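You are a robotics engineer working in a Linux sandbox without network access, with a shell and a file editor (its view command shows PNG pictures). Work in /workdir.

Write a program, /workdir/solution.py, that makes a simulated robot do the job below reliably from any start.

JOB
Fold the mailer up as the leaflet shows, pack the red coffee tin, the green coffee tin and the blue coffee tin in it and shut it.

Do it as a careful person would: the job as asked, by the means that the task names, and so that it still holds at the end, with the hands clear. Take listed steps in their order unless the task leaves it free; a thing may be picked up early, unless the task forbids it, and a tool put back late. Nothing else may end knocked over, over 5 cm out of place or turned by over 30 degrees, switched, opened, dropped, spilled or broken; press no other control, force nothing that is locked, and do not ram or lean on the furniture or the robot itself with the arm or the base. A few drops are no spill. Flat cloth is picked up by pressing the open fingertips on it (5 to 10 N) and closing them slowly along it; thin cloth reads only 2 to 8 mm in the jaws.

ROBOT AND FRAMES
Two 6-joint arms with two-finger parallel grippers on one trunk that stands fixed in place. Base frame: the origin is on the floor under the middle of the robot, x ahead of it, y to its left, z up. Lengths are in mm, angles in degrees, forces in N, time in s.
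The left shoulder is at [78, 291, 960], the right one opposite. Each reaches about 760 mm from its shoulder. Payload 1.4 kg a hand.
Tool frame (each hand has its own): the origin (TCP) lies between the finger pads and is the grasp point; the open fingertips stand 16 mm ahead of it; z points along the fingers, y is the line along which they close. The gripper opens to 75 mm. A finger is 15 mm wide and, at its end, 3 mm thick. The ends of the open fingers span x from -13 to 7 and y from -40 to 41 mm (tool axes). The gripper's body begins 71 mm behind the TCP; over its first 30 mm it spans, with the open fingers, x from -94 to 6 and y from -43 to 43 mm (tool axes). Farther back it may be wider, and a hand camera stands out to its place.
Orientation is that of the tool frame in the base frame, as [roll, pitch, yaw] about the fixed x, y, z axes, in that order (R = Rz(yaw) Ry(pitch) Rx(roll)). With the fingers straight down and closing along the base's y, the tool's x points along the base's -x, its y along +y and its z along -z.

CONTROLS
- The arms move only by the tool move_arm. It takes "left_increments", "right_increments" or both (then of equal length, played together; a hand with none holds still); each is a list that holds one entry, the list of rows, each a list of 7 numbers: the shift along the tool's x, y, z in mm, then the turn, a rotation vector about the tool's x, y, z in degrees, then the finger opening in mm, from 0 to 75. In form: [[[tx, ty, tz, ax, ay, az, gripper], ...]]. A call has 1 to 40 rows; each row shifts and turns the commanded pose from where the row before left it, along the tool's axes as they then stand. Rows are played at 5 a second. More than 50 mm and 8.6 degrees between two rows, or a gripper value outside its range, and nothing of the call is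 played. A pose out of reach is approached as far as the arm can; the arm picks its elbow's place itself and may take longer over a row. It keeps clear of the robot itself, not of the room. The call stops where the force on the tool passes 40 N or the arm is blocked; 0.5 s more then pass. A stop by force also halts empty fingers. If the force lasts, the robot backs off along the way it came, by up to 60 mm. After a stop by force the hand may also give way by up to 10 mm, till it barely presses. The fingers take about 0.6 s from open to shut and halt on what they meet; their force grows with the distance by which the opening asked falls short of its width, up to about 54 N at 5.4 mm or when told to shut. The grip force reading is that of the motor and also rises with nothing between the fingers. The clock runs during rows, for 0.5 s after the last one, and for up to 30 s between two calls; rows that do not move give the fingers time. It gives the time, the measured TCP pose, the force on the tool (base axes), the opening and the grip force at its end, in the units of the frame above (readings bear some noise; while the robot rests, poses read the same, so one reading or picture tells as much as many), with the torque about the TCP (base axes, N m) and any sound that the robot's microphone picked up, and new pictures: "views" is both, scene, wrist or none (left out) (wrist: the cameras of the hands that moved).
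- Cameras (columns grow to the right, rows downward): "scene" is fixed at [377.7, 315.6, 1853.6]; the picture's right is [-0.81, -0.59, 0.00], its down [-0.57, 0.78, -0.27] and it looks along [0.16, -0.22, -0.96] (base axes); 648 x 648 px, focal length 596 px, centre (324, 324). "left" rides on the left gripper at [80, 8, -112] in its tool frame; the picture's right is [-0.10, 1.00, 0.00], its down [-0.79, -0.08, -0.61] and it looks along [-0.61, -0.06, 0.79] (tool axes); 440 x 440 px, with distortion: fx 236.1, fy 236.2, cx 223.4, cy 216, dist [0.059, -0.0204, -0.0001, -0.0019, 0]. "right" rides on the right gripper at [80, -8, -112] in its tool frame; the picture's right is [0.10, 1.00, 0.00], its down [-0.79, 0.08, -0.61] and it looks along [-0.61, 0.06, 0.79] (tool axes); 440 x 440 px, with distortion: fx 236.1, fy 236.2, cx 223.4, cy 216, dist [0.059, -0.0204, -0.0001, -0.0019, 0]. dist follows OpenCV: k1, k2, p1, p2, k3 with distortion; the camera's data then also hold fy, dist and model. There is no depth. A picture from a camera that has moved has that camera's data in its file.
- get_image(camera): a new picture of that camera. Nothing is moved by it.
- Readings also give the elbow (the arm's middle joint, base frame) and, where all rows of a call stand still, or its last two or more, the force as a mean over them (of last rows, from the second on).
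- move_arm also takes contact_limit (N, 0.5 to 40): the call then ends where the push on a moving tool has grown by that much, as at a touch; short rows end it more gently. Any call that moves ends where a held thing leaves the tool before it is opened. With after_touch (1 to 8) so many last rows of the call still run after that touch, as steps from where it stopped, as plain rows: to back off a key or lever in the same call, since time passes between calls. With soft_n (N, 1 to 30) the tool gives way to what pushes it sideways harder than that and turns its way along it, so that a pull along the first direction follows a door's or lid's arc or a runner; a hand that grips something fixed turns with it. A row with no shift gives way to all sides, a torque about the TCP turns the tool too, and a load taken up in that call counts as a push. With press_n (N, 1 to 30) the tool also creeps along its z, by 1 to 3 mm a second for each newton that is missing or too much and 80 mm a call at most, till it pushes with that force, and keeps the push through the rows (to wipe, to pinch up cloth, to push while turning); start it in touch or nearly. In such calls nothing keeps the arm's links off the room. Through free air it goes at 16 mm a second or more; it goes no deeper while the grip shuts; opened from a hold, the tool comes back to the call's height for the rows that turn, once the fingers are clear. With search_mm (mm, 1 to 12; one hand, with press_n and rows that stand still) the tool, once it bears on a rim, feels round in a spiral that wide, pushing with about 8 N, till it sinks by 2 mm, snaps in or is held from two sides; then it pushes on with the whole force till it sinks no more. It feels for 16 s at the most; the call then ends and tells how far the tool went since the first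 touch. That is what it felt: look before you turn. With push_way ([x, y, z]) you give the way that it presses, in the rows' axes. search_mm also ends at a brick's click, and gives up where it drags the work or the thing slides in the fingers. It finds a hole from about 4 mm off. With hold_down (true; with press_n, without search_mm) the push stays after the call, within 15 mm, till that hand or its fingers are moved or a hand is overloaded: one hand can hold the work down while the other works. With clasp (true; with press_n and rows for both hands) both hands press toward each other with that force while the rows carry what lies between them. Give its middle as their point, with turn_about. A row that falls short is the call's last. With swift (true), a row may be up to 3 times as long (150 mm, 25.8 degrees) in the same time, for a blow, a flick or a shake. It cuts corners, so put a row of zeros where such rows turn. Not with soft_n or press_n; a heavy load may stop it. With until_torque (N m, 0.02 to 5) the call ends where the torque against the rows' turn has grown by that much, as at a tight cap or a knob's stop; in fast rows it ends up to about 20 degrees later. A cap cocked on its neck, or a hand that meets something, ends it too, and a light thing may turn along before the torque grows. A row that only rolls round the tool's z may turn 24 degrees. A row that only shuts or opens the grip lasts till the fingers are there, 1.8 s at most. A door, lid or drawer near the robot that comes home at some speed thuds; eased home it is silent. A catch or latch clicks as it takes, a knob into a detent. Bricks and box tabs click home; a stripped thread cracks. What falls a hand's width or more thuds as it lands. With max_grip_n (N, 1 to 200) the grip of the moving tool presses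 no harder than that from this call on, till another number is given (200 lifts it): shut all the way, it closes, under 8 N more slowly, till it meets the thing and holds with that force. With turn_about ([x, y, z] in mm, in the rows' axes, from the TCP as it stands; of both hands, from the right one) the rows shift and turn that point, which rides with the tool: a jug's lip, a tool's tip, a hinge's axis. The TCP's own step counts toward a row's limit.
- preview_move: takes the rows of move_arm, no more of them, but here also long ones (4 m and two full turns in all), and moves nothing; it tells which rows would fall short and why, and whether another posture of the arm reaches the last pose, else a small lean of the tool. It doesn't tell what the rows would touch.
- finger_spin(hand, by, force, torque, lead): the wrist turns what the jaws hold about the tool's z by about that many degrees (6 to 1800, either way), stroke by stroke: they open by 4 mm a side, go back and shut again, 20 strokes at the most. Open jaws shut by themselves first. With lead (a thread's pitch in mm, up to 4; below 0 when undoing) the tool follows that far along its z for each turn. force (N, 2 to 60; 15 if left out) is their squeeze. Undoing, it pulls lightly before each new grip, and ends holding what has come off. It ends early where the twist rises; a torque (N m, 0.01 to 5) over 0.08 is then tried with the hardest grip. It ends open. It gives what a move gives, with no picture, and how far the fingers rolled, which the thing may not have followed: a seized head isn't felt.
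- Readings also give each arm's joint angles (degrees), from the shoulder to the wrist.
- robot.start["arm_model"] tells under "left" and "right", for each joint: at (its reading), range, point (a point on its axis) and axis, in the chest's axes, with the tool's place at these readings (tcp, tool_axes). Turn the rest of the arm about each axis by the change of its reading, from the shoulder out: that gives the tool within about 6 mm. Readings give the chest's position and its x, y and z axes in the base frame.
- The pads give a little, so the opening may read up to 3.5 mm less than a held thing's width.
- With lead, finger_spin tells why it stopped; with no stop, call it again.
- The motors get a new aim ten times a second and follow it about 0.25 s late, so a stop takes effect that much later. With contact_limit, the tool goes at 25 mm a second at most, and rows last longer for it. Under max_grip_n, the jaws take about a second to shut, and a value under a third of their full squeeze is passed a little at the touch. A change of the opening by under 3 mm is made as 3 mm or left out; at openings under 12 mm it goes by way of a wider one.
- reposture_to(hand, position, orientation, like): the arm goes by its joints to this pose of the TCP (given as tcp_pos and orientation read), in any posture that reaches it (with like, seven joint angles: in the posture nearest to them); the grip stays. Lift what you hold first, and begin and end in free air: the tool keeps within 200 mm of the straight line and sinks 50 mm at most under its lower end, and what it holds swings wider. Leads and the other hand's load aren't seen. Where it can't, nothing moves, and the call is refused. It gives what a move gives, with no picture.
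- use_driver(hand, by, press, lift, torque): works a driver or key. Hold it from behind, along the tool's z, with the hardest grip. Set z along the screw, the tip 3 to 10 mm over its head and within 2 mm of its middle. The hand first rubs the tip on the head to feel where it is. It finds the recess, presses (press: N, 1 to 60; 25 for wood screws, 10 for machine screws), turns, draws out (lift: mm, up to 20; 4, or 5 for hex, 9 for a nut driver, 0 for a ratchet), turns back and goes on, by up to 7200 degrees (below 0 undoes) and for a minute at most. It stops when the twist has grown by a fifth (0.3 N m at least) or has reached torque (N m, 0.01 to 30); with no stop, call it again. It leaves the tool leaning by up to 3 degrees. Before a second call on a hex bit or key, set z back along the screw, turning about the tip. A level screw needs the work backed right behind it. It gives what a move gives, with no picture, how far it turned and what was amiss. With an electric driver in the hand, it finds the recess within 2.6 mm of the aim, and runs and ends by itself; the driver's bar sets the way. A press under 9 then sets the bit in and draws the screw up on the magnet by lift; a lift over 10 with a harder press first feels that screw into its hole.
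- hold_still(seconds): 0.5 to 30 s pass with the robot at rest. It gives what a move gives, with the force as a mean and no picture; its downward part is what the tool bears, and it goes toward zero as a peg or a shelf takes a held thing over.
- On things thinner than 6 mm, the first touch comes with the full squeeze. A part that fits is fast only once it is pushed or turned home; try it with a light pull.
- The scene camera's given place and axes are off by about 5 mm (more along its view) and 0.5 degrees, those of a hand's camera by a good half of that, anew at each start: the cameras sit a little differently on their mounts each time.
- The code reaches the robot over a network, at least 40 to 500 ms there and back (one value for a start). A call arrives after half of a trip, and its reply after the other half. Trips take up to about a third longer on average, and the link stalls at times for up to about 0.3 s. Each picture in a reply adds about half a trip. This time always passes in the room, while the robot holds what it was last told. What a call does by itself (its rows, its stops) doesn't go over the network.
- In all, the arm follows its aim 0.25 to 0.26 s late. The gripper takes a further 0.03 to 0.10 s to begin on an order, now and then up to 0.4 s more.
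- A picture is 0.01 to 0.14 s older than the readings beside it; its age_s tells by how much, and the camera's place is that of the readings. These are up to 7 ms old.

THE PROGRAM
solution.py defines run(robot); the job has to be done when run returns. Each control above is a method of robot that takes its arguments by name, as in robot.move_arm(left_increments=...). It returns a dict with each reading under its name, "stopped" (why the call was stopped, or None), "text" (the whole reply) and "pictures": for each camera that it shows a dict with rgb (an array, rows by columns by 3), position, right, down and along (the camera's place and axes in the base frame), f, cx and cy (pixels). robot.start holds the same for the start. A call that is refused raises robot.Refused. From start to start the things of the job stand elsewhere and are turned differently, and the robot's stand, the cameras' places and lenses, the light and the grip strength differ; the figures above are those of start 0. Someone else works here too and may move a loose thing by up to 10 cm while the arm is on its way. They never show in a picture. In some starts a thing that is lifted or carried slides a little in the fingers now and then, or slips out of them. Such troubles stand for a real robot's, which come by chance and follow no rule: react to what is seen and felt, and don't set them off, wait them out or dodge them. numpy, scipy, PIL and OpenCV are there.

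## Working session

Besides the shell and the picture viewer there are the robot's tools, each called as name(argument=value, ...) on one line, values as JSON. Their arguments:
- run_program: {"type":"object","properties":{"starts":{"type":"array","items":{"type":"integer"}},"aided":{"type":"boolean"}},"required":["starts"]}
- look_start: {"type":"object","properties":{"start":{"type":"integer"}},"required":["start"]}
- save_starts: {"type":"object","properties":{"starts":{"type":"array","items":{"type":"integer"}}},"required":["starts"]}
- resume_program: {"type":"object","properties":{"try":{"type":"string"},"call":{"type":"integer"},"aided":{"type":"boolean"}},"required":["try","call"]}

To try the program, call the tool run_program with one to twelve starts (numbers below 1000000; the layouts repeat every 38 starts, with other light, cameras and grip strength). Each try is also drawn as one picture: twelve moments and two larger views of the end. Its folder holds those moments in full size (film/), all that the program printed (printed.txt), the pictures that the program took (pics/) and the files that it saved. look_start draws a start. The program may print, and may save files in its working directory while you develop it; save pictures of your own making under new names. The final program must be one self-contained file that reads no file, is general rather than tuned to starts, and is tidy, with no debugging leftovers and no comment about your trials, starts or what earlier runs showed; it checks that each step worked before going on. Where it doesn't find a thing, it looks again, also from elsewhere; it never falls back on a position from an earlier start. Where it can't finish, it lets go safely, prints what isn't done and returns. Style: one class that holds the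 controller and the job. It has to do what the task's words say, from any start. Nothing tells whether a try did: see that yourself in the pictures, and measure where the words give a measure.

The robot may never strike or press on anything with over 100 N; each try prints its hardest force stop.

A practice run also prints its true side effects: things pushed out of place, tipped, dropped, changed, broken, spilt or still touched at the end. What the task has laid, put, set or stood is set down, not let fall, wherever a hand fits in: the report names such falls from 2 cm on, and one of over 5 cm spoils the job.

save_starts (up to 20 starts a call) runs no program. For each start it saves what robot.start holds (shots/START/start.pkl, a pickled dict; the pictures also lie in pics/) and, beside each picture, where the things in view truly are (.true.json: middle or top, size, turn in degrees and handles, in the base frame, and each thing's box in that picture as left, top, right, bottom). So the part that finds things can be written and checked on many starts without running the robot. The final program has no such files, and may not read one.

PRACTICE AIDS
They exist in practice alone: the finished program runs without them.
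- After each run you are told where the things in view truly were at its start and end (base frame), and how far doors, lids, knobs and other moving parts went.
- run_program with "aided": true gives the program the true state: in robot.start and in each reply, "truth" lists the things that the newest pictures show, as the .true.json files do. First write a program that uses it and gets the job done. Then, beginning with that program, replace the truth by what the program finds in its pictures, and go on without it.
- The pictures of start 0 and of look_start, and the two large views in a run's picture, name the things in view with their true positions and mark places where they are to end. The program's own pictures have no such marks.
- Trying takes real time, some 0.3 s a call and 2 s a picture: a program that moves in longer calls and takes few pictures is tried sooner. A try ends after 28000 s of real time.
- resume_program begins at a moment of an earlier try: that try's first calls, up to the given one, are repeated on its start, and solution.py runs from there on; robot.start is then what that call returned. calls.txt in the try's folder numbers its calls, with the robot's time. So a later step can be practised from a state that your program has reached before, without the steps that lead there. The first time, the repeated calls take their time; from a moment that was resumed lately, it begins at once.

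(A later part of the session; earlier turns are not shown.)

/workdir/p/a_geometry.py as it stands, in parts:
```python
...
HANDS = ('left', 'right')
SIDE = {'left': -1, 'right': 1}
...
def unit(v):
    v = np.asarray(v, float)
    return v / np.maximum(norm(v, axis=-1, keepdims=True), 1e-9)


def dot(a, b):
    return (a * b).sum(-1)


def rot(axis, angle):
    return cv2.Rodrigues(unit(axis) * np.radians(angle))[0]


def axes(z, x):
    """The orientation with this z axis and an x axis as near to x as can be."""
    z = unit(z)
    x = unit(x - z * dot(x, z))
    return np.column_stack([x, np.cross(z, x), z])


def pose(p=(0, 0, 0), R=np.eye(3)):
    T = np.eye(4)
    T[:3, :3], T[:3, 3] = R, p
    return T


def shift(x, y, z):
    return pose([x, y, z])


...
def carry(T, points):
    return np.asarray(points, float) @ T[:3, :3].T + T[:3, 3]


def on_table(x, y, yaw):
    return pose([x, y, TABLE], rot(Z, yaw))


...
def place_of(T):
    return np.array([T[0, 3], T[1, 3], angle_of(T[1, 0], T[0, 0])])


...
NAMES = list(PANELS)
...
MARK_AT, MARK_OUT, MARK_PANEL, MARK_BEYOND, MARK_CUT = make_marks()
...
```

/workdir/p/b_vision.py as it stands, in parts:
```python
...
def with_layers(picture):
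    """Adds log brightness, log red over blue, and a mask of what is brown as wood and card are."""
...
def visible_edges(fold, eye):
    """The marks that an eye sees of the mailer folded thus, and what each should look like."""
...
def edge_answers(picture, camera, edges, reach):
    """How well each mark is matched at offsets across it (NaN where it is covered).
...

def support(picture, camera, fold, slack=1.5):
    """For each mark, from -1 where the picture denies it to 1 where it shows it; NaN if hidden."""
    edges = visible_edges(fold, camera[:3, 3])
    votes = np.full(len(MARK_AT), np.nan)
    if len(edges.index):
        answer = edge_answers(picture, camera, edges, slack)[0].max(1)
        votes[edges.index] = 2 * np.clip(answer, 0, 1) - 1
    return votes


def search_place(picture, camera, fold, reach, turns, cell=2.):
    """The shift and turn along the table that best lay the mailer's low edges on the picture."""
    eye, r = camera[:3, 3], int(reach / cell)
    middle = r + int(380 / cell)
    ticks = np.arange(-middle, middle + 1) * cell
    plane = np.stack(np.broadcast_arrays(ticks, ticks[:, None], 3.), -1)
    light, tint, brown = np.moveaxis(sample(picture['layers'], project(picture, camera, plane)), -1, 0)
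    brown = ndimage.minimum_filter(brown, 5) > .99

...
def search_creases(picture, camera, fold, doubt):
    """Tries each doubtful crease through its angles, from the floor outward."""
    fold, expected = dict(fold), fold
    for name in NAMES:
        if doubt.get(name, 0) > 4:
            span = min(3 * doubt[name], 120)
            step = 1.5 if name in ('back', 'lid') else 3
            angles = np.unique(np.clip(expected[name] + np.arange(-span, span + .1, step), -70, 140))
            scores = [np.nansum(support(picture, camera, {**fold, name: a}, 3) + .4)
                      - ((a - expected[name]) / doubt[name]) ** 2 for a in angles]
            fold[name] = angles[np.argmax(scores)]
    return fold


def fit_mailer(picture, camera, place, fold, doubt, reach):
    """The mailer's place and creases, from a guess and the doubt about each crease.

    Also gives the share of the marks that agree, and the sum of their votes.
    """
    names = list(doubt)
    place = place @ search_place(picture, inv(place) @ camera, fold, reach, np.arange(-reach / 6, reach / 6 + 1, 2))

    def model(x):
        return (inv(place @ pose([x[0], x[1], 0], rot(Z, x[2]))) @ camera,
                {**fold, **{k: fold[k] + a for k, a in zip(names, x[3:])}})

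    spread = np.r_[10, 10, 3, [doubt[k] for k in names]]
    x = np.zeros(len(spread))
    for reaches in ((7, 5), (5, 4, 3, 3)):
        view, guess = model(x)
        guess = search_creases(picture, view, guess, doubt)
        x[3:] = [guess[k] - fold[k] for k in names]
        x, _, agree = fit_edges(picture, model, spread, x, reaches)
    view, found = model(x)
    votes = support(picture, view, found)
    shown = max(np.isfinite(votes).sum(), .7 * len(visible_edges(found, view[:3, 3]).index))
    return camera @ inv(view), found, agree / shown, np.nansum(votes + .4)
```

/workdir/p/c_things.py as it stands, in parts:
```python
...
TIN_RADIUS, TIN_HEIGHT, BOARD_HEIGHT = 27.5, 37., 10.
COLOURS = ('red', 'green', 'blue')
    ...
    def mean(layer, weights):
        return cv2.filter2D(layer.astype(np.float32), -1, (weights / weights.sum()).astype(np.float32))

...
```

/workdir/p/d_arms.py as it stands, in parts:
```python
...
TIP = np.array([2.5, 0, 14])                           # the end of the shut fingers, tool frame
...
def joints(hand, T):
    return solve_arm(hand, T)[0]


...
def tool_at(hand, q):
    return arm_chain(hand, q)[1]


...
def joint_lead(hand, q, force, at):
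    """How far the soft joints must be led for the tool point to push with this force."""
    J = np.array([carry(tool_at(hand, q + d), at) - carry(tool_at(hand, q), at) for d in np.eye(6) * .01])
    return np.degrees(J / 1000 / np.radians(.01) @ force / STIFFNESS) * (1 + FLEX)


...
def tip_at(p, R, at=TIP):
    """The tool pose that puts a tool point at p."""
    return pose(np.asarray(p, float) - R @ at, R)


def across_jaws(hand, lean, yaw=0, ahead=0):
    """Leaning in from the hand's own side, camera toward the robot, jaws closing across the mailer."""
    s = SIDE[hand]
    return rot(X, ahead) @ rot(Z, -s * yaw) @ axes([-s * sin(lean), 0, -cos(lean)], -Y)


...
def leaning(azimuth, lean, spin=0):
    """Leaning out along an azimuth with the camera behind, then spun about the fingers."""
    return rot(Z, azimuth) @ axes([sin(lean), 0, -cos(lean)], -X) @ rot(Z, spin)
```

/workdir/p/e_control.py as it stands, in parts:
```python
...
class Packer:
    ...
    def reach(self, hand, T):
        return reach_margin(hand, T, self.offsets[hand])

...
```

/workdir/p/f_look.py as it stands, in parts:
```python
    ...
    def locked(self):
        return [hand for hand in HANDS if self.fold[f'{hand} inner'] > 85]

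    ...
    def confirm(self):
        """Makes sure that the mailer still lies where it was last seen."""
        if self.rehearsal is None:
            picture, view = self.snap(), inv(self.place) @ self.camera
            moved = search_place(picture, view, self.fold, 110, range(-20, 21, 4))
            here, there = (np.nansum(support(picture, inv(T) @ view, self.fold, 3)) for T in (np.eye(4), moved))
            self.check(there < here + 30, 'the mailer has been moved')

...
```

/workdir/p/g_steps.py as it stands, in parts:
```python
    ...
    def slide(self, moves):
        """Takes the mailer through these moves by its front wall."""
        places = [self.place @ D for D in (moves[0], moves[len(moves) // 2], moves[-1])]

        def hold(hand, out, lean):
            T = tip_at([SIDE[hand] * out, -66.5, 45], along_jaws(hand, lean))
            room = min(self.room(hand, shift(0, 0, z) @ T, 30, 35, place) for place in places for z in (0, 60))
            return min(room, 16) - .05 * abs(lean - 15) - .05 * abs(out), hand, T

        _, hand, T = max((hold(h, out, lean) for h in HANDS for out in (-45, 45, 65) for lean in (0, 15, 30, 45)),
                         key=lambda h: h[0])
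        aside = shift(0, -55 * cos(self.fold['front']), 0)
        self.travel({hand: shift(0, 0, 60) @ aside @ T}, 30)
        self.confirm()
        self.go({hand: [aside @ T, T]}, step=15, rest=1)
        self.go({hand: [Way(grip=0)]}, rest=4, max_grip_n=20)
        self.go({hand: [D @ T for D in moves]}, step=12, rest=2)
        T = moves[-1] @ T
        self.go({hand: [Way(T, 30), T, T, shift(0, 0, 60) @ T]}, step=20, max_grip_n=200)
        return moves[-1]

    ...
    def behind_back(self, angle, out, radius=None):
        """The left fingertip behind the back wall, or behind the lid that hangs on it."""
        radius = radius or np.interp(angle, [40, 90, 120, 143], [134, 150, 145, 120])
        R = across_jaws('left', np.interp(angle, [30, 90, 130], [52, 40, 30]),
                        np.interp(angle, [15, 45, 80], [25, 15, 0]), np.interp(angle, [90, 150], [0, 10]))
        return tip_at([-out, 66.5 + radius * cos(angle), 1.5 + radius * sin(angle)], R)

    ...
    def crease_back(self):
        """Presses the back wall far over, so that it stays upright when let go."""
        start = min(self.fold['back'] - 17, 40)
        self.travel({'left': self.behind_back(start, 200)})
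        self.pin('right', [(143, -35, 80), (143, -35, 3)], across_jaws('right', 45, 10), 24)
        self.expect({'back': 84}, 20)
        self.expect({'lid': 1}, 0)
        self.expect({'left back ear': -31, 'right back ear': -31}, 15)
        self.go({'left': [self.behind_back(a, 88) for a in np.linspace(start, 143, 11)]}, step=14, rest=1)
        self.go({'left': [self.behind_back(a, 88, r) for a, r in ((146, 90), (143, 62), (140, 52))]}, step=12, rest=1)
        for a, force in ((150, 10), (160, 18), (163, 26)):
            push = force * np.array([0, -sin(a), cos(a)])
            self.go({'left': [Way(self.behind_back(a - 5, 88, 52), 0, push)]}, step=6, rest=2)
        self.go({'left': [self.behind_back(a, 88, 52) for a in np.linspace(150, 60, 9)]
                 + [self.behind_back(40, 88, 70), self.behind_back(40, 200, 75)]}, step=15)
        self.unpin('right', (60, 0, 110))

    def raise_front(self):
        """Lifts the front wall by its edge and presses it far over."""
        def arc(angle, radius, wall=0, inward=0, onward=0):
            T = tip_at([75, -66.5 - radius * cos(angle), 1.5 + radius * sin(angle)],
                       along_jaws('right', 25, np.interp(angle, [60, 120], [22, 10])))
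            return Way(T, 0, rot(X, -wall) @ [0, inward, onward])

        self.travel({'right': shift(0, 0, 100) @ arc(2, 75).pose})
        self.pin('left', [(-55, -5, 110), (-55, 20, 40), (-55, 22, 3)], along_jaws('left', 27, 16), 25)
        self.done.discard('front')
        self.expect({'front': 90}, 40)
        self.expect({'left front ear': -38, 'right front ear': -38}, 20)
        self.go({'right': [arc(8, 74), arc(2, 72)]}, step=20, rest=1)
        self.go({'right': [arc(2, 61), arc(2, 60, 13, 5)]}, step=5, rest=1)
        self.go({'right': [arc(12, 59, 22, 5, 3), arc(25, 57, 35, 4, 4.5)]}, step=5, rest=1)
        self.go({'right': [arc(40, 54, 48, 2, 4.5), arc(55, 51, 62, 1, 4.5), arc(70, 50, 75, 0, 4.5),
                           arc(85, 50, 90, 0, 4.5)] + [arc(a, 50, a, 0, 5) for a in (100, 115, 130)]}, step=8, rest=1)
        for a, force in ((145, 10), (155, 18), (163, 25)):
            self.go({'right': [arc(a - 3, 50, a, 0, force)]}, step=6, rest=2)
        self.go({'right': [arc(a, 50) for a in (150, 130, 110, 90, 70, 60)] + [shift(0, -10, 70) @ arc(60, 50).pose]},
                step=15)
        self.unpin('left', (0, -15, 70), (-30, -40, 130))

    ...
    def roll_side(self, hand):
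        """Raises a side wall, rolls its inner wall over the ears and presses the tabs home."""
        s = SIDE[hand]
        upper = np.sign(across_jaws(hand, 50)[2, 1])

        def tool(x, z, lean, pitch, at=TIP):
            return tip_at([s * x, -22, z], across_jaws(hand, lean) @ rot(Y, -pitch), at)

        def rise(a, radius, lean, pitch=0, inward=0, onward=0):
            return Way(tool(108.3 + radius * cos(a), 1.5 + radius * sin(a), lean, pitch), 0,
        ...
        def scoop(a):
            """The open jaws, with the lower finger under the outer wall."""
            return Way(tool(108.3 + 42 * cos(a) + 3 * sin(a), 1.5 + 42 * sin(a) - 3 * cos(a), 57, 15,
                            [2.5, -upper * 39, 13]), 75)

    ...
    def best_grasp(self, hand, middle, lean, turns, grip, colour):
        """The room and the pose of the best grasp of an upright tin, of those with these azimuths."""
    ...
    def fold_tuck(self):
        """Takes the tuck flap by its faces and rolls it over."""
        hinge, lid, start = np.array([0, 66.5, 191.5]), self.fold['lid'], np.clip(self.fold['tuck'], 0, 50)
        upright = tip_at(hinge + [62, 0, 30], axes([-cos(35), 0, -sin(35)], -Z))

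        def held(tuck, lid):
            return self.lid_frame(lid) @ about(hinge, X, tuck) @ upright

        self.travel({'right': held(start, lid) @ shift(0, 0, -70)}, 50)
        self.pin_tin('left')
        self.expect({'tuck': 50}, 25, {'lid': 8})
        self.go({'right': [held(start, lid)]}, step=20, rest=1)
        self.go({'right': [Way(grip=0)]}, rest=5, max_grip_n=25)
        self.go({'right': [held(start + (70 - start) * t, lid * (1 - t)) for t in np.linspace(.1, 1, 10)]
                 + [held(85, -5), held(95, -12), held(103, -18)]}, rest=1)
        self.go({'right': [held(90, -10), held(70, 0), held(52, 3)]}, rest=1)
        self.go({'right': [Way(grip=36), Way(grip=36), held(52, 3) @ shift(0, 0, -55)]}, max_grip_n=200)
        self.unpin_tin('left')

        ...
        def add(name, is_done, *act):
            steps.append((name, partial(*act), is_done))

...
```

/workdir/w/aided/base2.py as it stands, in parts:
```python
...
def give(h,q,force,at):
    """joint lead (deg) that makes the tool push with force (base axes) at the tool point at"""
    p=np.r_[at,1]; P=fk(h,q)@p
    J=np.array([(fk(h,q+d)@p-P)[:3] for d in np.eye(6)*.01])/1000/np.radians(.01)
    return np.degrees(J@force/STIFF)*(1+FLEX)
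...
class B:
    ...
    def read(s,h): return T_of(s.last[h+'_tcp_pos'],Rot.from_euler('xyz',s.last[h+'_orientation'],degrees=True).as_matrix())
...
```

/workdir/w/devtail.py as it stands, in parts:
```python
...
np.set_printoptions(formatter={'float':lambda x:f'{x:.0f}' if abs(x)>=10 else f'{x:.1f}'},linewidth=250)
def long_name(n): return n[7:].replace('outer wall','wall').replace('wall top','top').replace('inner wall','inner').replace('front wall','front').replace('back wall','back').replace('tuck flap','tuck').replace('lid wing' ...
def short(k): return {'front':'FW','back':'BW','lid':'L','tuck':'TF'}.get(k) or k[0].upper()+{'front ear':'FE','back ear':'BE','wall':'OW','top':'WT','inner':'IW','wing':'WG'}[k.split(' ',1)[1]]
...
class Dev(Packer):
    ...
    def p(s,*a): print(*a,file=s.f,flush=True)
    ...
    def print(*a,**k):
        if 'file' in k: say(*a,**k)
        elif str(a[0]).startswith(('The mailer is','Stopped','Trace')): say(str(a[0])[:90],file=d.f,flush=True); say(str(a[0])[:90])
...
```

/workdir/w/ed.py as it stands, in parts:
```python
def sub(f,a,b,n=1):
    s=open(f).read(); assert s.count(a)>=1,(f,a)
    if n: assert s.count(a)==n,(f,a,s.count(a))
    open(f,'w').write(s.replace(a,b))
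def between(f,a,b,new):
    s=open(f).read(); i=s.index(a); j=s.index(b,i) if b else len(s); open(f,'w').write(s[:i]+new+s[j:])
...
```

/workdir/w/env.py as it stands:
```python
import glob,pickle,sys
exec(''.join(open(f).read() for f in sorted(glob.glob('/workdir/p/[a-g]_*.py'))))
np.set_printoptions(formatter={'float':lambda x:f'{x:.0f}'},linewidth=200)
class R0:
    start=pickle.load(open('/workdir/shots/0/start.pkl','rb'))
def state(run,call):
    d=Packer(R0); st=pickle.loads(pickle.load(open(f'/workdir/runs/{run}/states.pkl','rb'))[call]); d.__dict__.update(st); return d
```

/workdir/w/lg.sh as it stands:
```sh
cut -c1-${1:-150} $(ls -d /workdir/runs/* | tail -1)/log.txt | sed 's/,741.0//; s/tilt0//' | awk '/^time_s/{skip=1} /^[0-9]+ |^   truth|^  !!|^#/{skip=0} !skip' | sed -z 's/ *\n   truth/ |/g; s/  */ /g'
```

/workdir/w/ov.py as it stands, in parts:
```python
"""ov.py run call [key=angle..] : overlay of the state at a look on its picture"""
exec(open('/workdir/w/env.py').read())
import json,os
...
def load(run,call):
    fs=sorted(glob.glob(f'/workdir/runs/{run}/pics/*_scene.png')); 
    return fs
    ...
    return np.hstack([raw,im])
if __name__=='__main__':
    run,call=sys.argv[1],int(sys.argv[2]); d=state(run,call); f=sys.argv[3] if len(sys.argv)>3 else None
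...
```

```bash
cd /workdir && for s in 0 5 13 14; do echo "-- $s"; grep "roll_side:\(4[6-9]\|5[0-9]\)" runs/053_start$s/log.txt | sed 's/roll_side/rs/; s/ e \[/ e[/; s/\.[0-9]//g' | cut -c1-125 | grep -v "rs:59\|rs:57"; done
```

```text
-- 0
 259 rs:50 r [91 -22 77] e[1 -0 4] F [7 -2 10] w33  | @1,1,0 RBE=96 RFE=111 RIW=47 ROW=91 RWT=27
 261 rs:51 r [89 -21 61] e[-0 1 -0] F [2 -0 6] w30  | @-1,2,-1
 263 rs:52 r [83 -18 30] e[-1 3 2] F [1 -1 2] w25  | @-2,2,-1
 264 rs:53 r [98 -18 30] e[-7 3 0] F [-0 1 -1] w20  | @-1,2,-1,tilt1 RIW=69 RWT=94
 265 rs:56 r [100 -21 30] e[-5 0 0] F [2 -1 1] w13  | @-2,1,-1 RIW=101 RWT=72
 266 rs:56 r [105 -22 30] e[0 -0 0] F [1 -1 0] w9  | @1,1,-1 FW=88 RIW=107
 291 rs:50 l [-90 -21 74] e[-0 0 2] F [-4 -1 8] w34  | @1,3,-2 LBE=90 LIW=43 LOW=90 LWT=43
 292 rs:51 l [-90 -21 62] e[-0 1 1] F [-1 -0 5] w31  | @1,3,-2 LIW=37 LWT=85
 293 rs:52 l [-84 -18 30] e[0 4 3] F [0 -0 4] w23  | @1,3,-2 LIW=61 LWT=99
 294 rs:53 l [-98 -18 30] e[7 4 0] F [-1 1 -6] w21  | @1,3,-2 LIW=65 LWT=97
 295 rs:56 l [-102 -21 31] e[2 0 1] F [-1 -0 3] w12  | @1,1,-1 LIW=105 LWT=70
 296 rs:56 l [-105 -21 31] e[0 0 1] F [-1 -2 0] w9  | @1,1,-1 LIW=109 LWT=72
-- 5
 238 rs:50 r [88 -23 78] e[-1 -1 5] F [2 -0 9] w35  | @-2,1,-0 RBE=95 RFE=95 RIW=43 ROW=90 RWT=27
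 240 rs:51 r [89 -21 61] e[-0 0 0] F [-0 -0 7] w31  | @-4,2,-0
 241 rs:52 r [81 -20 26] e[-3 2 -1] F [1 -1 5] w23  | @-4,2,-0 RIW=63 RWT=98
 242 rs:53 r [94 -20 26] e[-11 1 -3] F [1 -0 -0] w21  | @-4,2,-0 RIW=68 RWT=95
 243 rs:56 r [107 -24 26] e[2 -2 -3] F [1 -0 6] w9  | @3,-0,-0 RIW=108 ROW=90 RWT=72
 268 rs:50 l [-91 -22 72] e[-1 0 0] F [-2 -1 5] w34  | @1,-1,0 LBE=90 LIW=45 LOW=90 LWT=42
 269 rs:51 l [-90 -22 61] e[-0 -0 0] F [-1 -1 5] w32  | @1,-1,0 LIW=40 LWT=80
 270 rs:52 l [-84 -19 29] e[0 3 2] F [-1 -2 4] w23  | @1,-1,0 LIW=60 LWT=99
 271 rs:53 l [-99 -18 29] e[6 3 -0] F [-0 0 -4] w20  | @1,-1,0 LIW=69 LWT=93
 272 rs:56 l [-104 -19 31] e[1 2 1] F [-1 -1 2] w9  | @1,-1,0 LIW=108 LWT=72
-- 13
 236 rs:50 r [92 -20 76] e[2 1 4] F [4 -2 8] w33  | @1,2,-0 RFE=90 RIW=50 ROW=90 RWT=25
 237 rs:51 r [92 -19 65] e[2 2 4] F [1 -2 6] w31  | @1,2,-0 RIW=58 RWT=51
 239 rs:52 r [83 -17 30] e[-1 4 2] F [1 -4 3] w24  | @0,3,-0
 240 rs:53 r [98 -16 30] e[-6 5 0] F [-0 1 -1] w20  | @0,3,-0 RIW=66 RWT=96
 241 rs:56 r [105 -21 30] e[0 0 0] F [1 -2 3] w9  | @1,1,-1 BW=88 RIW=107 RWT=74
 266 rs:50 l [-90 -21 72] e[-0 1 -0] F [-4 -0 7] w34  | @1,-0,-0 LBE=90 LIW=42 LOW=90 LWT=52
 267 rs:51 l [-90 -21 61] e[-0 1 -0] F [-0 0 5] w31  | @1,-0,-0 LIW=35 LWT=91
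 270 rs:52 l [-83 -19 30] e[1 3 3] F [-2 -1 4] w23  | @1,-0,-0
 271 rs:53 l [-97 -18 31] e[8 3 1] F [-1 0 -0] w21  | @1,-0,-0,tilt1 LIW=63
 272 rs:56 l [-102 -21 31] e[3 0 1] F [-1 -1 2] w12  | @0,-2,-0 LIW=103 LWT=71
 273 rs:56 l [-107 -21 30] e[-1 0 0] F [-2 -1 2] w9  | @-2,-1,1 LIW=106 LWT=74
-- 14
 255 rs:50 r [90 -21 77] e[1 1 4] F [3 -1 8] w36  | @-1,1,-0 RIW=45 ROW=90 RWT=34
 256 rs:51 r [91 -21 66] e[1 1 5] F [3 -2 8] w31  | @-1,1,-0 RIW=46 RWT=68
 258 rs:52 r [82 -17 30] e[-2 4 3] F [-0 -0 4] w23  | @-4,2,-0
 259 rs:53 r [95 -17 30] e[-9 4 0] F [-0 1 -0] w21  | @-4,1,-0 RIW=62
 260 rs:56 r [101 -21 31] e[-3 0 1] F [3 -2 3] w12  | @-1,-0,-1 RIW=103 RWT=71
 261 rs:56 r [106 -20 30] e[1 1 0] F [3 -1 5] w9  | @1,1,-1 RIW=105 RWT=75
 286 rs:50 l [-91 -20 70] e[-1 2 -2] F [-2 0 5] w36  | @-1,1,-0 LBE=90 LIW=40 LOW=90 LWT=51
 287 rs:51 l [-91 -19 60] e[-1 2 -1] F [-1 -0 5] w32  | @-1,1,-0 LIW=34 LWT=88
 289 rs:52 l [-85 -18 30] e[-0 4 2] F [-2 -0 3] w24  | @-1,1,-0
 290 rs:53 l [-99 -17 31] e[5 5 1] F [-1 1 -2] w20  | @-1,1,-0,tilt1 LIW=64 LWT=98
 291 rs:56 l [-105 -22 31] e[0 -0 0] F [-3 -1 5] w14  | @-3,-3,1 LIW=99 LWT=73
 292 rs:56 l [-109 -22 30] e[-3 -0 0] F [-2 0 -0] w9  | @-4,-1,1 LIW=109 LWT=71
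```

```bash
cd /workdir && cp -r p w/p_bak8 && grep -h "lift_edge:37.*[LR]IW" runs/053_start*/log.txt | sed 's/.*|//' | tr '\n' ';'; cat > w/bench.py <<'E'
"""bench.py [runs..] : replays the looks of runs and compares with truth"""
exec(open('/workdir/w/env.py').read())
from multiprocessing import Pool
cv2.setNumThreads(1)
def long_name(n): return n[7:].replace('outer wall','wall').replace('wall top','top').replace('inner wall','inner').replace('front wall','front').replace('back wall','back').replace('tuck flap','tuck').replace('lid wing','wing')
def short(k): return {'front':'FW','back':'BW','lid':'L','tuck':'TF'}.get(k) or k[0].upper()+{'front ear':'FE','back ear':'BE','wall':'OW','top':'WT','inner':'IW','wing':'WG'}[k.split(' ',1)[1]]
def cases(runs):
    out=[]
    for d in runs:
        seen=set()
        for n,pic,args,truth,gauge in pickle.load(open(f'{d}/looks.pkl','rb')):
            if n in seen or n-1 in seen or n-2 in seen and 0 or not truth: continue
            seen.add(n)
            M=[gauge@on_table(*t['centre'][:2],t['yaw']) for t in truth if t['name']=='mailer']
            tr={long_name(t['name']):t['now'] for t in truth if 'now' in t and t['name'].startswith('mailer')}
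            if M and tr: out.append((d.split('/')[-1],n,pic,args,M[0],tr))
    return out
def one(c):
    run,n,pic,args,M,tr=c
    place,fold,agree,score=fit_mailer(with_layers(pic),*args)
    return run,n,place_of(inv(place)@M),{k:(fold[k],tr[k],k in args[3]) for k in tr},agree
if __name__=='__main__':
    cs=cases(sorted(glob.glob('/workdir/runs/053_start*')))
    print(len(cs))
    with Pool(2) as p: rs=p.map(one,cs)
    pickle.dump(rs,open('/tmp/bench.pkl','wb'))
    e=np.array([r[2] for r in rs]); print('place rms',np.sqrt((e**2).mean(0)).round(2).tolist(),'>3mm',(norm(e[:,:2],axis=1)>3).sum(),'agree<.5',sum(r[4]<.5 for r in rs))
    for k in NAMES[1:]:
        v=np.array([abs(r[3][k][0]-r[3][k][1]) for r in rs if k in r[3] and r[3][k][2]])
        if len(v): print(short(k),len(v),f'med {np.median(v):.1f} >5:{(v>5).sum()} >12:{(v>12).sum()}',end=' | ')
E
time python3 w/bench.py
```

```text
 @1,-0,0 RIW=41; @-0,-1,0 LIW=42; @1,-1,0 RIW=42; @-1,-0,0 LIW=41; @-2,1,-0 RIW=42; @1,2,0 LIW=42; @-5,2,0 RIW=42; @-0,1,-0 LIW=41; @0,-0,-0 RIW=40; @-1,-0,0 LIW=41; @2,-0,0 RIW=41; @3,0,0 LIW=42 LWT=2; @-5,0,-1 RIW=42; @0,-0,1 LIW=42; @0,-0,-0 RIW=42;199
place rms [1.83, 2.2, 0.44] >3mm 15 agree<.5 7
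FW 32 med 2.9 >5:1 >12:0 | BW 35 med 0.7 >5:4 >12:0 | L 11 med 0.8 >5:3 >12:1 | TF 10 med 1.3 >5:2 >12:2 | LFE 57 med 0.9 >5:9 >12:3 | LBE 62 med 1.5 >5:10 >12:0 | LWT 4 med 25.2 >5:4 >12:4 | LIW 13 med 2.6 >5:6 >12:5 | LWG 38 med 2.2 >5:15 >12:12 | RIW 1 med 0.2 >5:0 >12:0 | RWG 8 med 0.1 >5:1 >12:1 | 
real	2m35.272s
user	5m2.532s
sys	0m1.591s
```

```bash
cd /workdir && cat > /tmp/t.py <<'E'
exec(open('w/bench.py').read().split("if __name__")[0])
L=pickle.load(open('runs/053_start0/looks.pkl','rb'))
for l in L[5::6]:
    print(l[0],[ (t['name'],t.get('now')) for t in l[3]])
E
python3 /tmp/t.py | cut -c1-600
```

```text
93 [('mailer', None), ('coffee tin', None), ('mailer inside', None), ('coffee tin', None), ('coffee tin', None), ('mailer left inner wall', -0.0), ('mailer left wall top', 0.1), ('mailer left front ear', 0.0), ('mailer left outer wall', 0.0), ('mailer left back ear', 0.0), ('mailer front wall', 16.3), ('mailer left lid wing', 0.0), ('mailer back wall', -0.0)]
177 [('mailer', None), ('coffee tin', None), ('mailer inside', None), ('coffee tin', None), ('coffee tin', None), ('mailer left lid wing', 22.9), ('mailer left inner wall', 15.5), ('mailer left front ear', -39.0), ('mailer left wall top', -0.3), ('mailer left outer wall', 0.0), ('mailer left back ear', -32.3), ('mailer tuck flap', 1.2), ('mailer lid', 0.7), ('mailer front wall', 89.7), ('mailer back wall', 81.2)]
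241 [('mailer', None), ('coffee tin', None), ('mailer inside', None), ('coffee tin', None), ('coffee tin', None), ('mailer right inner wall', 12.2), ('mailer left inner wall', 15.5), ('mailer right wall top', 0.3), ('mailer left wall top', -0.3), ('mailer right lid wing', 0.1)]
341 [('mailer', None), ('coffee tin', None), ('mailer inside', None), ('coffee tin', None), ('coffee tin', None), ('mailer left lid wing', 5.3), ('mailer left wall top', 80.6), ('mailer left front ear', 89.6), ('mailer left outer wall', 89.6), ('mailer left inner wall', 98.6), ('mailer left back ear', 89.6)]
423 [('mailer', None), ('mailer inside', None), ('coffee tin', None)]
```

```bash
cd /workdir && cat w/ed.py; cat > /tmp/e.py <<'E'
exec(open('w/ed.py').read())
between(A,'def support(','def search_place(','''def evidence(picture, camera, fold, slack=1.5):
    """How much the picture speaks for the mailer folded thus, and how many marks it could show.

    Marks that fall on the same line in the picture share one vote.
    """
    edges = visible_edges(fold, camera[:3, 3])
    answer, _, pixel, across = edge_answers(picture, camera, edges, slack)
    votes, scale = 2 * np.clip(answer.max(1), 0, 1) - .6, norm(across, axis=1)[:, None]
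    way = unit(across)
    off, on = (dot(pixel - pixel[:, None], v[:, None]) / scale for v in (way, way[:, ::-1] * [1, -1]))
    overlap = np.exp(-.5 * (off / (2 + slack)) ** 2) * np.maximum(1 - abs(on) / 10, 0) * (way @ way.T) ** 2
    return np.nansum(votes / overlap.sum(1)), max(np.isfinite(votes).sum(), .7 * len(votes))


''') if 'def support(' in open(A).read() else between(B,'def support(','def search_place(','''def evidence(picture, camera, fold, slack=1.5):
    """How much the picture speaks for the mailer folded thus, and how many marks it could show.

    Marks that fall on the same line in the picture share one vote.
    """
    edges = visible_edges(fold, camera[:3, 3])
    answer, _, pixel, across = edge_answers(picture, camera, edges, slack)
    votes, scale = 2 * np.clip(answer.max(1), 0, 1) - .6, norm(across, axis=1)[:, None]
    way = unit(across)
    off, on = (dot(pixel - pixel[:, None], v[:, None]) / scale for v in (way, way[:, ::-1] * [1, -1]))
    overlap = np.exp(-.5 * (off / (2 + slack)) ** 2) * np.maximum(1 - abs(on) / 10, 0) * (way @ way.T) ** 2
    return np.nansum(votes / overlap.sum(1)), max(np.isfinite(votes).sum(), .7 * len(votes))


''')
sub(B,'''[np.nansum(support(picture, camera, {**fold, name: a}, 3) + .4)
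                      - ((a''','''[evidence(picture, camera, {**fold, name: a}, 3)[0] - ((a''')
sub(B,'''    votes = support(picture, view, found)
    shown = max(np.isfinite(votes).sum(), .7 * len(visible_edges(found, view[:3, 3]).index))
    return camera @ inv(view), found, agree / shown, np.nansum(votes + .4)''','''    score, shown = evidence(picture, view, found)
    return camera @ inv(view), found, agree / shown, score''')
sub(F,'''(np.nansum(support(picture, inv(T) @ view, self.fold, 3)) for T in (np.eye(4), moved))''','''(evidence(picture, inv(T) @ view, self.fold, 3)[0] for T in (np.eye(4), moved))''')
E
python3 /tmp/e.py; grep -n "support" p/*.py w/ov.py; cp /tmp/bench.pkl /tmp/bench0.pkl; time python3 w/bench.py
```

```text
def sub(f,a,b,n=1):
    s=open(f).read(); assert s.count(a)>=1,(f,a)
    if n: assert s.count(a)==n,(f,a,s.count(a))
    open(f,'w').write(s.replace(a,b))
def between(f,a,b,new):
    s=open(f).read(); i=s.index(a); j=s.index(b,i) if b else len(s); open(f,'w').write(s[:i]+new+s[j:])
A,B,C,D,E,F,G=['/workdir/p/'+x+'.py' for x in 'a_geometry b_vision c_things d_arms e_control f_look g_steps'.split()]
T='/workdir/w/devtail.py'
w/ov.py:11:    view=inv(d.place)@d.camera; v=support(p,view,d.fold); e=visible_edges(d.fold,view[:3,3]); px=project(p,view,e.at+e.lift)
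199
place rms [1.81, 2.19, 0.44] >3mm 15 agree<.5 7
FW 32 med 1.8 >5:1 >12:0 | BW 35 med 0.7 >5:0 >12:0 | L 11 med 0.8 >5:3 >12:1 | TF 10 med 1.3 >5:2 >12:2 | LFE 57 med 0.9 >5:12 >12:7 | LBE 62 med 1.6 >5:12 >12:1 | LWT 4 med 26.8 >5:4 >12:4 | LIW 13 med 1.8 >5:5 >12:5 | LWG 38 med 1.6 >5:4 >12:1 | RIW 1 med 0.2 >5:0 >12:0 | RWG 8 med 0.1 >5:0 >12:0 | 
real	4m52.811s
user	9m28.511s
sys	0m1.482s
```

```bash
cd /workdir && cat > /tmp/e.py <<'E'
exec(open('w/ed.py').read())
sub(B,'''(dot(pixel - pixel[:, None], v[:, None]) / scale for v in (way, way[:, ::-1] * [1, -1]))
    overlap = np.exp(-.5 * (off / (2 + slack)) ** 2) * np.maximum(1 - abs(on) / 10, 0) * (way @ way.T) ** 2
    return np.nansum(votes / overlap.sum(1)),''','''(abs(v @ pixel.T - dot(v, pixel)[:, None]) / scale for v in (way, way[:, ::-1] * [1, -1]))
    i, j = np.nonzero((off < 10) & (on < 10))
    overlap = np.exp(-.5 * (off[i, j] / (2 + slack)) ** 2) * (1 - on[i, j] / 10) * dot(way[i], way[j]) ** 2
    return np.nansum(votes / np.bincount(i, overlap)),''')
s=open('w/ov.py').read().replace("v=support(p,view,d.fold); e=visible_edges(d.fold,view[:3,3]);","e=visible_edges(d.fold,view[:3,3]); v=np.full(len(MARK_AT),np.nan); v[e.index]=edge_answers(p,view,e,1.5)[0].max(1)-.5;")
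open('w/ov.py','w').write(s)
E
python3 /tmp/e.py; cat > w/berr.py <<'E'
exec(open('/workdir/w/bench.py').read().split("if __name__")[0])
for run,n,e,tr,ag in pickle.load(open(sys.argv[1] if len(sys.argv)>1 else '/tmp/bench.pkl','rb')):
    w=[f'{short(k)}:{a:.0f}/{b:.0f}' for k,(a,b,d) in tr.items() if d and abs(a-b)>7]
    if w or norm(e[:2])>3 or ag<.55: print(run[9:],n,e,f'{ag:.2f}',*w)
E
python3 w/berr.py
```

```text
0 189 [1 0 -0] 0.66 LFE:-51/-39
0 201 [1 0 -0] 0.70 LFE:-51/-39 LBE:96/88
0 213 [1 0 0] 0.70 LFE:100/84
0 249 [1 0 0] 0.64 LFE:93/84
0 277 [1 3 -2] 0.53
0 305 [1 3 -1] 0.72 LWG:-4/5
0 317 [1 3 -1] 0.68
0 329 [0 3 -1] 0.62
0 341 [1 3 -1] 0.69
12 50 [-7 -19 -0] 0.87
13 32 [0 -7 -0] 0.81
13 198 [1 2 0] 0.67 LFE:102/84 LBE:96/86
13 208 [0 2 0] 0.51 LFE:100/84 LBE:99/86
13 218 [0 1 0] 0.62 LFE:102/84
13 252 [0 0 -0] 0.54 LFE:97/84 LBE:96/86
13 458 [-11 8 0] 0.44
13 462 [-10 8 0] 0.42 TF:90/68 L:112/39
14 32 [5 -10 0] 0.81
14 205 [0 1 0] 0.66 LBE:95/86
14 217 [0 1 0] 0.67 LFE:99/85 LBE:95/86
14 225 [-0 1 -0] 0.66 LFE:94/85 LBE:93/86
14 235 [-0 1 -0] 0.62 LFE:95/85
14 272 [1 0 -0] 0.65 LFE:95/85 LBE:95/86
2 35 [7 -10 1] 0.73
2 75 [0 0 0] 0.77 FW:10/2
5 32 [-7 -1 0] 0.77
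5 281 [2 0 -1] 0.47 LWG:-12/-3
5 334 [2 1 -1] 0.51 LWG:104/92
5 349 [2 1 0] 0.49
5 353 [3 1 0] 0.52
5 361 [2 0 -0] 0.54
7 32 [5 -2 -0] 0.82
7 183 [1 -1 1] 0.58 LBE:-43/-35
7 207 [1 0 -0] 0.53 LBE:-43/-35
7 219 [1 0 -0] 0.54
7 231 [1 0 -0] 0.54
7 354 [1 1 1] 0.70 TF:14/1 L:-11/-2
7 362 [1 1 1] 0.36
7 366 [1 1 1] 0.42
7 388 [-4 3 0] 0.40 LWT:40/9
7 410 [1 1 0] 0.59 LIW:17/47
7 436 [2 1 -0] 0.60 LIW:15/48 LWT:37/9
7 485 [2 2 1] 0.59 LIW:39/56 LWT:34/9
7 503 [1 2 0] 0.59 LIW:39/56
7 511 [1 2 0] 0.53
7 530 [2 1 1] 0.58 LIW:39/56 LWT:34/9
9 32 [-5 6 1] 0.83
```

```bash
cd /workdir && cat > /tmp/t.py <<'E'
exec(open('w/env.py').read())
def study(run,call,station):
    s=state(run,call); here=place_of(s.place); D=inv(s.place)@on_table(*station); places=[s.place,on_table(*((here+station)/2)),s.place@D]
    for hand in HANDS:
        rs=[]
        for y in (0,-45):
          spot=np.array([SIDE[hand]*145,y,3.]); way=unit(carry(D,spot)-spot)
          for lean in (0,12,25,38):
            for turn in (0,-40,40,-80,80):
              for spin in (0,-60,60):
                az=joints(hand,places[1]@pose(spot,axes(-Z,X)))[0]
                T=tip_at(spot,leaning(az-here[2]+turn,lean,spin))
                room=min(s.room(hand,shift(0,0,z)@T,0,30,p) for p,z in zip(places+places[::2],(0,0,0,90,90)))
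                q=joints(hand,s.place@T); give=lambda f:carry(tool_at(hand,q+joint_lead(hand,q,f,TIP)),TIP)[2]-carry(tool_at(hand,q),TIP)[2]
                dig=give(s.place[:3,:3]@way)/give(Z)
                old=min(room,18)-30*max(dot(T[:3,2],way),0)-.08*lean-.03*abs(turn)-.01*abs(spin)-.03*abs(y)
                new=min(room,18)-14*max(dig-.2,0)-.08*lean-.03*abs(turn)-.01*abs(spin)-.03*abs(y)
                rs.append((old*(abs(turn)<50),new,y,lean,turn,spin,round(room),round(dig,2),round(1/give(Z),1)))
        print(run,hand,way.round(1).tolist(),'old',max(rs)[2:],'new',max(rs,key=lambda r:r[1])[2:])
study('053_start12',148,np.array([430,150,-90.]))
study('053_start2',144,np.array([400,240,-75.]))
for r,c,st in (('0',33,[390,210,-75]),('5',32,[400,180,-75]),('7',32,[390,160,-75]),('9',32,[410,120,-80]),('13',32,[380,150,-70]),('14',32,[400,130,-80])):
    study('053_start'+r,c,np.array(st,float))
E
python3 /tmp/t.py; grep -h "drag:24\|station\|== lift the right" runs/053_start{0,5,7,9,13,14}/log.txt | awk '/== lift/{n=0} {n++} n<14' | grep "drag\|==" | sed 's/\.[0-9]//g' | cut -c1-90
```

```text
053_start12 left [-0.2, 1.0, -0.0] old (-45, 0, -40, 60, 20, np.float64(1.67), np.float64(2.9)) new (-45, 38, -80, 0, 25, np.float64(0.6), np.float64(1.5))
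053_start12 right [-0.5, 0.8, 0.0] old (-45, 0, 40, -60, 31, np.float64(1.2), np.float64(1.4)) new (-45, 38, -80, -60, 16, np.float64(-0.04), np.float64(0.7))
053_start2 left [-0.5, 0.9, 0.0] old (-45, 0, 0, -60, 25, np.float64(-0.43), np.float64(2.5)) new (-45, 0, 0, -60, 25, np.float64(-0.43), np.float64(2.5))
053_start2 right [-0.3, 1.0, 0.0] old (-45, 0, 40, -60, 21, np.float64(1.11), np.float64(1.0)) new (-45, 38, 40, 60, 16, np.float64(0.67), np.float64(0.5))
053_start0 left [0.8, -0.6, 0.0] old (0, 0, 0, 0, 35, np.float64(0.66), np.float64(1.3)) new (0, 0, 0, -60, 35, np.float64(0.08), np.float64(1.3))
053_start0 right [0.6, 0.8, 0.0] old (0, 12, 0, -60, 22, np.float64(0.29), np.float64(0.8)) new (0, 25, 0, 0, 30, np.float64(-0.15), np.float64(0.6))
053_start5 left [0.2, -1.0, 0.0] old (0, 0, 0, 0, 35, np.float64(0.62), np.float64(1.3)) new (0, 0, 0, -60, 35, np.float64(-0.32), np.float64(1.3))
053_start5 right [-0.3, 1.0, 0.0] old (-45, 0, 0, -60, 35, np.float64(0.57), np.float64(1.1)) new (-45, 0, -40, -60, 20, np.float64(-0.05), np.float64(1.1))
053_start7 left [0.6, -0.8, 0.0] old (0, 0, 0, 60, 31, np.float64(0.16), np.float64(1.0)) new (0, 0, 0, -60, 32, np.float64(-0.26), np.float64(1.0))
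053_start7 right [0.1, 1.0, -0.0] old (0, 0, 0, -60, 35, np.float64(0.6), np.float64(1.1)) new (-45, 0, 0, 0, 29, np.float64(0.01), np.float64(1.1))
053_start9 left [-0.2, -1.0, 0.0] old (0, 0, 0, 0, 35, np.float64(0.42), np.float64(1.1)) new (0, 0, 0, -60, 35, np.float64(-0.53), np.float64(1.1))
053_start9 right [-0.8, 0.5, 0.0] old (0, 0, 0, -60, 35, np.float64(0.09), np.float64(1.4)) new (0, 0, 0, -60, 35, np.float64(0.09), np.float64(1.4))
053_start13 left [-1.0, -0.2, 0.0] old (0, 0, 0, 0, 35, np.float64(0.29), np.float64(2.1)) new (0, 0, 0, -60, 35, np.float64(-1.2), np.float64(2.0))
053_start13 right [-0.6, 0.8, -0.0] old (0, 0, 0, -60, 24, np.float64(0.22), np.float64(1.3)) new (0, 0, 0, -60, 24, np.float64(0.22), np.float64(1.3))
053_start14 left [-0.9, -0.4, -0.0] old (0, 0, 0, 0, 35, np.float64(0.11), np.float64(1.7)) new (0, 0, 0, 0, 35, np.float64(0.11), np.float64(1.7))
053_start14 right [-0.6, 0.8, -0.0] old (0, 0, 0, -60, 35, np.float64(0.36), np.float64(1.6)) new (0, 0, 40, 0, 35, np.float64(-0.14), np.float64(1.7))
== lift the right inner edge
 38 drag:24 l [-141 -3 1] e [-6 10 -1] F [-3 4 14] w0  | @3,1,2
 38 drag:24 r [149 5 2] e [-4 -8 -0] F [-4 -5 14] w0  | @3,1,2
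 39 drag:24 l [-116 -35 1] e [6 -7 -1] F [-4 4 10] w0  | @22,-0,11
 39 drag:24 r [167 30 2] e [4 2 -0] F [-4 -2 10] w0  | @22,-0,11
 40 drag:24 l [-110 -41 1] e [-0 -1 -1] F [-3 4 12] w0  | @26,1,14
 40 drag:24 r [170 40 2] e [1 -1 -0] F [-4 -4 11] w0  | @26,1,14
 41 drag:24 l [-98 -49 1] e [-2 3 -1] F [-3 4 11] w0  | @33,3,18
 41 drag:24 r [174 53 2] e [0 -0 -1] F [0 -5 11] w0  | @33,3,18
 42 drag:24 l [-80 -67 1] e [0 -1 -1] F [-3 4 11] w0  | @43,3,24
 42 drag:24 r [179 68 2] e [1 1 -0] F [-0 -5 8] w0  | @43,3,24
 43 drag:24 l [-65 -79 1] e [-1 -1 -1] F [-3 5 10] w0  | @51,1,28
== lift the right inner edge
 37 drag:24 l [-147 -3 2] e [-0 17 -0] F [0 6 12] w0  | @0,-1,0
 37 drag:24 r [147 -45 3] e [1 -4 0] F [2 -5 13] w0  | @0,-1,0
 38 drag:24 l [-150 -49 1] e [-1 -8 -1] F [-1 5 11] w0  | @-5,-14,9
 38 drag:24 r [146 -36 3] e [0 -0 0] F [5 -4 8] w0  | @-5,-14,9
 39 drag:24 l [-149 -59 1] e [-0 1 -1] F [-1 5 12] w0  | @-7,-16,11
 39 drag:24 r [145 -33 3] e [1 -2 0] F [-0 -4 14] w0  | @-7,-16,11
 40 drag:24 l [-147 -84 2] e [0 -3 -1] F [-0 5 12] w0  | @-10,-23,17
 40 drag:24 r [141 -22 3] e [-0 2 0] F [2 -4 9] w0  | @-10,-23,17
 41 drag:24 l [-145 -100 1] e [-0 0 -1] F [-1 7 11] w0  | @-12,-28,20
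 41 drag:24 r [137 -17 2] e [0 2 -0] F [3 -4 10] w0  | @-12,-28,20
 42 drag:24 l [-146 -99 2] e [-0 0 -0] F [-0 6 10] w0  | @-12,-28,20
== lift the right inner edge
 37 drag:24 l [-146 -8 2] e [-5 15 -0] F [-1 6 9] w0  | @0,-2,2
 37 drag:24 r [146 3 2] e [-1 -8 -0] F [2 -5 14] w0  | @0,-2,2
 38 drag:24 l [-132 -52 1] e [2 -5 -1] F [-2 6 11] w0  | @7,-9,13
 38 drag:24 r [147 26 3] e [-0 2 0] F [3 -3 8] w0  | @7,-9,13
 39 drag:24 l [-126 -69 1] e [0 0 -1] F [-2 5 12] w0  | @9,-12,17
 39 drag:24 r [146 33 2] e [0 -0 -0] F [-1 -4 12] w0  | @9,-12,17
 40 drag:24 l [-115 -92 1] e [0 -0 -1] F [-2 6 12] w0  | @12,-16,23
 40 drag:24 r [142 44 2] e [0 -0 -0] F [2 -4 9] w0  | @12,-16,23
 41 drag:24 l [-104 -113 1] e [-0 -0 -1] F [-2 4 10] w0  | @14,-21,28
 41 drag:24 r [137 53 2] e [2 -0 -0] F [0 -4 10] w0  | @14,-21,28
 42 drag:24 l [-91 -131 1] e [-2 -0 -1] F [-3 5 11] w0  | @15,-25,34
== lift the right inner edge
 37 drag:24 l [-147 -2 1] e [6 15 -1] F [2 2 12] w0  | @-1,-1,-0
 37 drag:24 r [145 -2 4] e [9 -7 1] F [6 -3 14] w0  | @-1,-1,-0
 38 drag:24 l [-166 -41 1] e [-4 -7 -1] F [1 7 12] w0  | @-18,-10,9
 38 drag:24 r [119 13 4] e [-5 2 1] F [0 -1 10] w0  | @-18,-10,9
 39 drag:24 l [-170 -51 1] e [-0 -0 -1] F [1 5 10] w0  | @-22,-12,11
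 39 drag:24 r [111 16 4] e [-2 0 1] F [5 -2 11] w0  | @-22,-12,11
 40 drag:24 l [-174 -66 1] e [1 1 -1] F [1 6 11] w0  | @-28,-17,14
 40 drag:24 r [102 20 3] e [1 0 0] F [5 -3 10] w0  | @-28,-17,14
 41 drag:24 l [-180 -83 1] e [1 0 -1] F [2 6 12] w0  | @-36,-22,18
 41 drag:24 r [90 24 3] e [1 -0 0] F [5 -1 13] w0  | @-36,-22,18
 42 drag:24 l [-187 -104 1] e [-1 -5 -1] F [0 5 9] w0  | @-48,-27,23
== lift the right inner edge
 37 drag:24 l [-153 0 2] e [4 2 -0] F [3 0 10] w0  | @-7,5,2
 37 drag:24 r [136 7 2] e [4 -9 -0] F [4 -4 10] w0  | @-7,5,2
 38 drag:24 l [-167 -2 2] e [2 1 -0] F [5 2 13] w0  | @-22,14,6
 38 drag:24 r [114 37 2] e [-3 3 -0] F [3 -5 8] w0  | @-22,14,6
 39 drag:24 l [-180 -6 2] e [2 0 -0] F [5 2 11] w0  | @-30,18,9
 39 drag:24 r [104 48 2] e [1 -2 -1] F [4 -5 12] w0  | @-30,18,9
 40 drag:24 l [-192 -9 2] e [1 -0 -0] F [4 2 11] w0  | @-43,26,13
 40 drag:24 r [87 67 2] e [-0 -0 -1] F [4 -6 11] w0  | @-43,26,13
 41 drag:24 l [-192 -8 2] e [0 -0 -0] F [4 2 12] w0  | @-43,27,13
 41 drag:24 r [87 68 1] e [-0 0 -1] F [4 -4 12] w0  | @-43,27,13
== lift the right inner edge
 37 drag:24 l [-151 -0 2] e [6 3 -0] F [6 1 9] w0  | @-4,2,1
 37 drag:24 r [142 3 3] e [9 -12 0] F [3 -4 13] w0  | @-4,2,1
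 38 drag:24 l [-173 -6 2] e [-3 1 -0] F [2 2 11] w0  | @-25,13,8
 38 drag:24 r [102 43 3] e [-16 12 0] F [5 -2 5] w0  | @-25,13,8
 39 drag:24 l [-174 -7 2] e [6 4 -0] F [6 2 12] w0  | @-26,13,8
 39 drag:24 r [98 46 3] e [-6 -0 0] F [0 -2 12] w0  | @-26,13,8
 40 drag:24 l [-185 -13 2] e [5 1 -0] F [6 4 10] w0  | @-26,13,8
 40 drag:24 r [99 47 2] e [9 -14 -0] F [0 -5 13] w0  | @-26,13,8
 41 drag:24 l [-210 -25 2] e [-8 -5 -0] F [3 3 8] w0  | @-45,26,15
 41 drag:24 r [72 80 2] e [-1 4 -0] F [4 -4 7] w0  | @-45,26,15
 42 drag:24 l [-213 -26 2] e [-2 -3 -0] F [4 3 12] w0  | @-49,29,16
```

```bash
cd /workdir && cat > /tmp/t.py <<'E'
exec(open('w/env.py').read())
import pickle
for run,call in (('053_start13',284),('053_start0',305),('053_start5',281)):
    ks=sorted(pickle.load(open(f'runs/{run}/states.pkl','rb'))); call=min(ks,key=lambda k:abs(k-call))
    s=state(run,call); print(run,call,place_of(s.place),s.locked(),s.fold['lid'],s.fold['right wing'])
    for sp in ({'red':(-58,-12),'green':(58,-12),'blue':(0,5)},{'red':(-54,-14),'green':(54,-14),'blue':(0,11)},{'red':(-52,-16),'green':(52,-16),'blue':(0,12)}):
        s.packed={}; o=[]
        for c in COLOURS:
            o.append(c+' '+' '.join(f"{s.best_grasp('right',[*sp[c],TIN_HEIGHT/2+9],lean,180+np.arange(-20,21,5),68,c)[0]:.0f}" for lean in (0,10,20,30,35)))
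            s.packed[c]=np.array(sp[c])
        print(sp['red'],o)
    # reach of a steep ridge press
for run,call,hand in (('053_start7',259,'right'),('053_start0',249,'right'),('053_start0',277,'left'),('053_start13',252,'left'),('053_start5',228,'right')):
    ks=sorted(pickle.load(open(f'runs/{run}/states.pkl','rb'))); call=min(ks,key=lambda k:abs(k-call))
    s=state(run,call); sg=SIDE[hand]; up=np.sign(across_jaws(hand,50)[2,1])
    print(run,hand,[(lean,pitch,round(s.reach(hand,s.place@tip_at([sg*97,-22,68],across_jaws(hand,lean)@rot(Y,-pitch),np.array([2.5,up*22,13]))))) for lean in (55,62,70) for pitch in (22,10)])
E
python3 /tmp/t.py; grep -h "tins" runs/053_start{0,5,13,14}/log.txt | grep "red.*green\|green.*red" | grep "^#   tins {}" | sed 's/array//g' | cut -c1-220
```

```text
053_start13 284 [398 69 -75] ['left', 'right'] -1.388760782265338 0.0
(-58, -12) ['red -21 -8 6 8 8', 'green 5 3 6 4 5', 'blue 1 2 3 2 5']
(-54, -14) ['red -17 -4 8 7 7', 'green 4 5 6 6 6', 'blue -3 0 2 1 1']
(-52, -16) ['red -14 -1 7 6 6', 'green 6 6 6 5 5', 'blue -3 -0 0 1 2']
053_start0 305 [368 55 -89] ['left', 'right'] 3.4909523720360176 0.0
(-58, -12) ['red -14 2 4 8 8', 'green 3 0 2 4 2', 'blue 2 3 -0 2 2']
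(-54, -14) ['red -10 4 6 6 6', 'green 4 1 4 4 4', 'blue 3 -1 0 1 2']
(-52, -16) ['red -9 5 6 6 6', 'green 3 3 3 4 4', 'blue 2 -1 -1 -0 1']
053_start5 283 [380 46 -94] ['left', 'right'] -2.0167657642725243 0.0
(-58, -12) ['red -19 2 10 10 10', 'green 11 11 11 10 5', 'blue 10 1 3 7 9']
(-54, -14) ['red -14 4 9 8 8', 'green 9 9 9 8 8', 'blue 3 1 2 4 4']
(-52, -16) ['red -12 5 7 6 6', 'green 7 7 7 6 6', 'blue 2 0 3 3 2']
053_start7 right [(55, 22, 75), (55, 10, 99), (62, 22, 75), (62, 10, 100), (70, 22, 63), (70, 10, 100)]
053_start0 right [(55, 22, 45), (55, 10, 67), (62, 22, 45), (62, 10, 67), (70, 22, 28), (70, 10, 67)]
053_start0 left [(55, 22, 43), (55, 10, 66), (62, 22, 43), (62, 10, 65), (70, 22, 43), (70, 10, 61)]
053_start13 left [(55, 22, 34), (55, 10, 52), (62, 22, 33), (62, 10, 50), (70, 22, 20), (70, 10, 49)]
053_start5 right [(55, 22, 46), (55, 10, 67), (62, 22, 45), (62, 10, 67), (70, 22, 14), (70, 10, 66)]
#   tins {} {'red': ([-62, -11]), 'blue': ([-4.2, 8.8]), 'green': ([52, -7.7])} [(([-62, -12, 21]), 0), (([53, -9.5, 21]), 0), (([-1.9, 7.0, 21]), 0)]
#   tins {} {'red': ([-64, -11]), 'blue': ([-7.9, 11]), 'green': ([53, -10])} [(([-62, -10, 21]), 0), (([52, -9.6, 21]), 0), (([-7.5, 8.1, 21]), 0)]
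#   tins {} {'red': ([-62, -16]), 'blue': ([-4.4, 3.6]), 'green': ([53, -16])} [(([-62, -13, 21]), 0), (([52, -13, 21]), 0), (([-1.6, 4.2, 21]), 0)]
#   tins {} {'red': ([-60, -13]), 'blue': ([-3.6, 7.6]), 'green': ([54, -12])} [(([-58, -12, 21]), 0), (([53, -11, 21]), 0), (([-3.2, 6.3, 21]), 0)]
```

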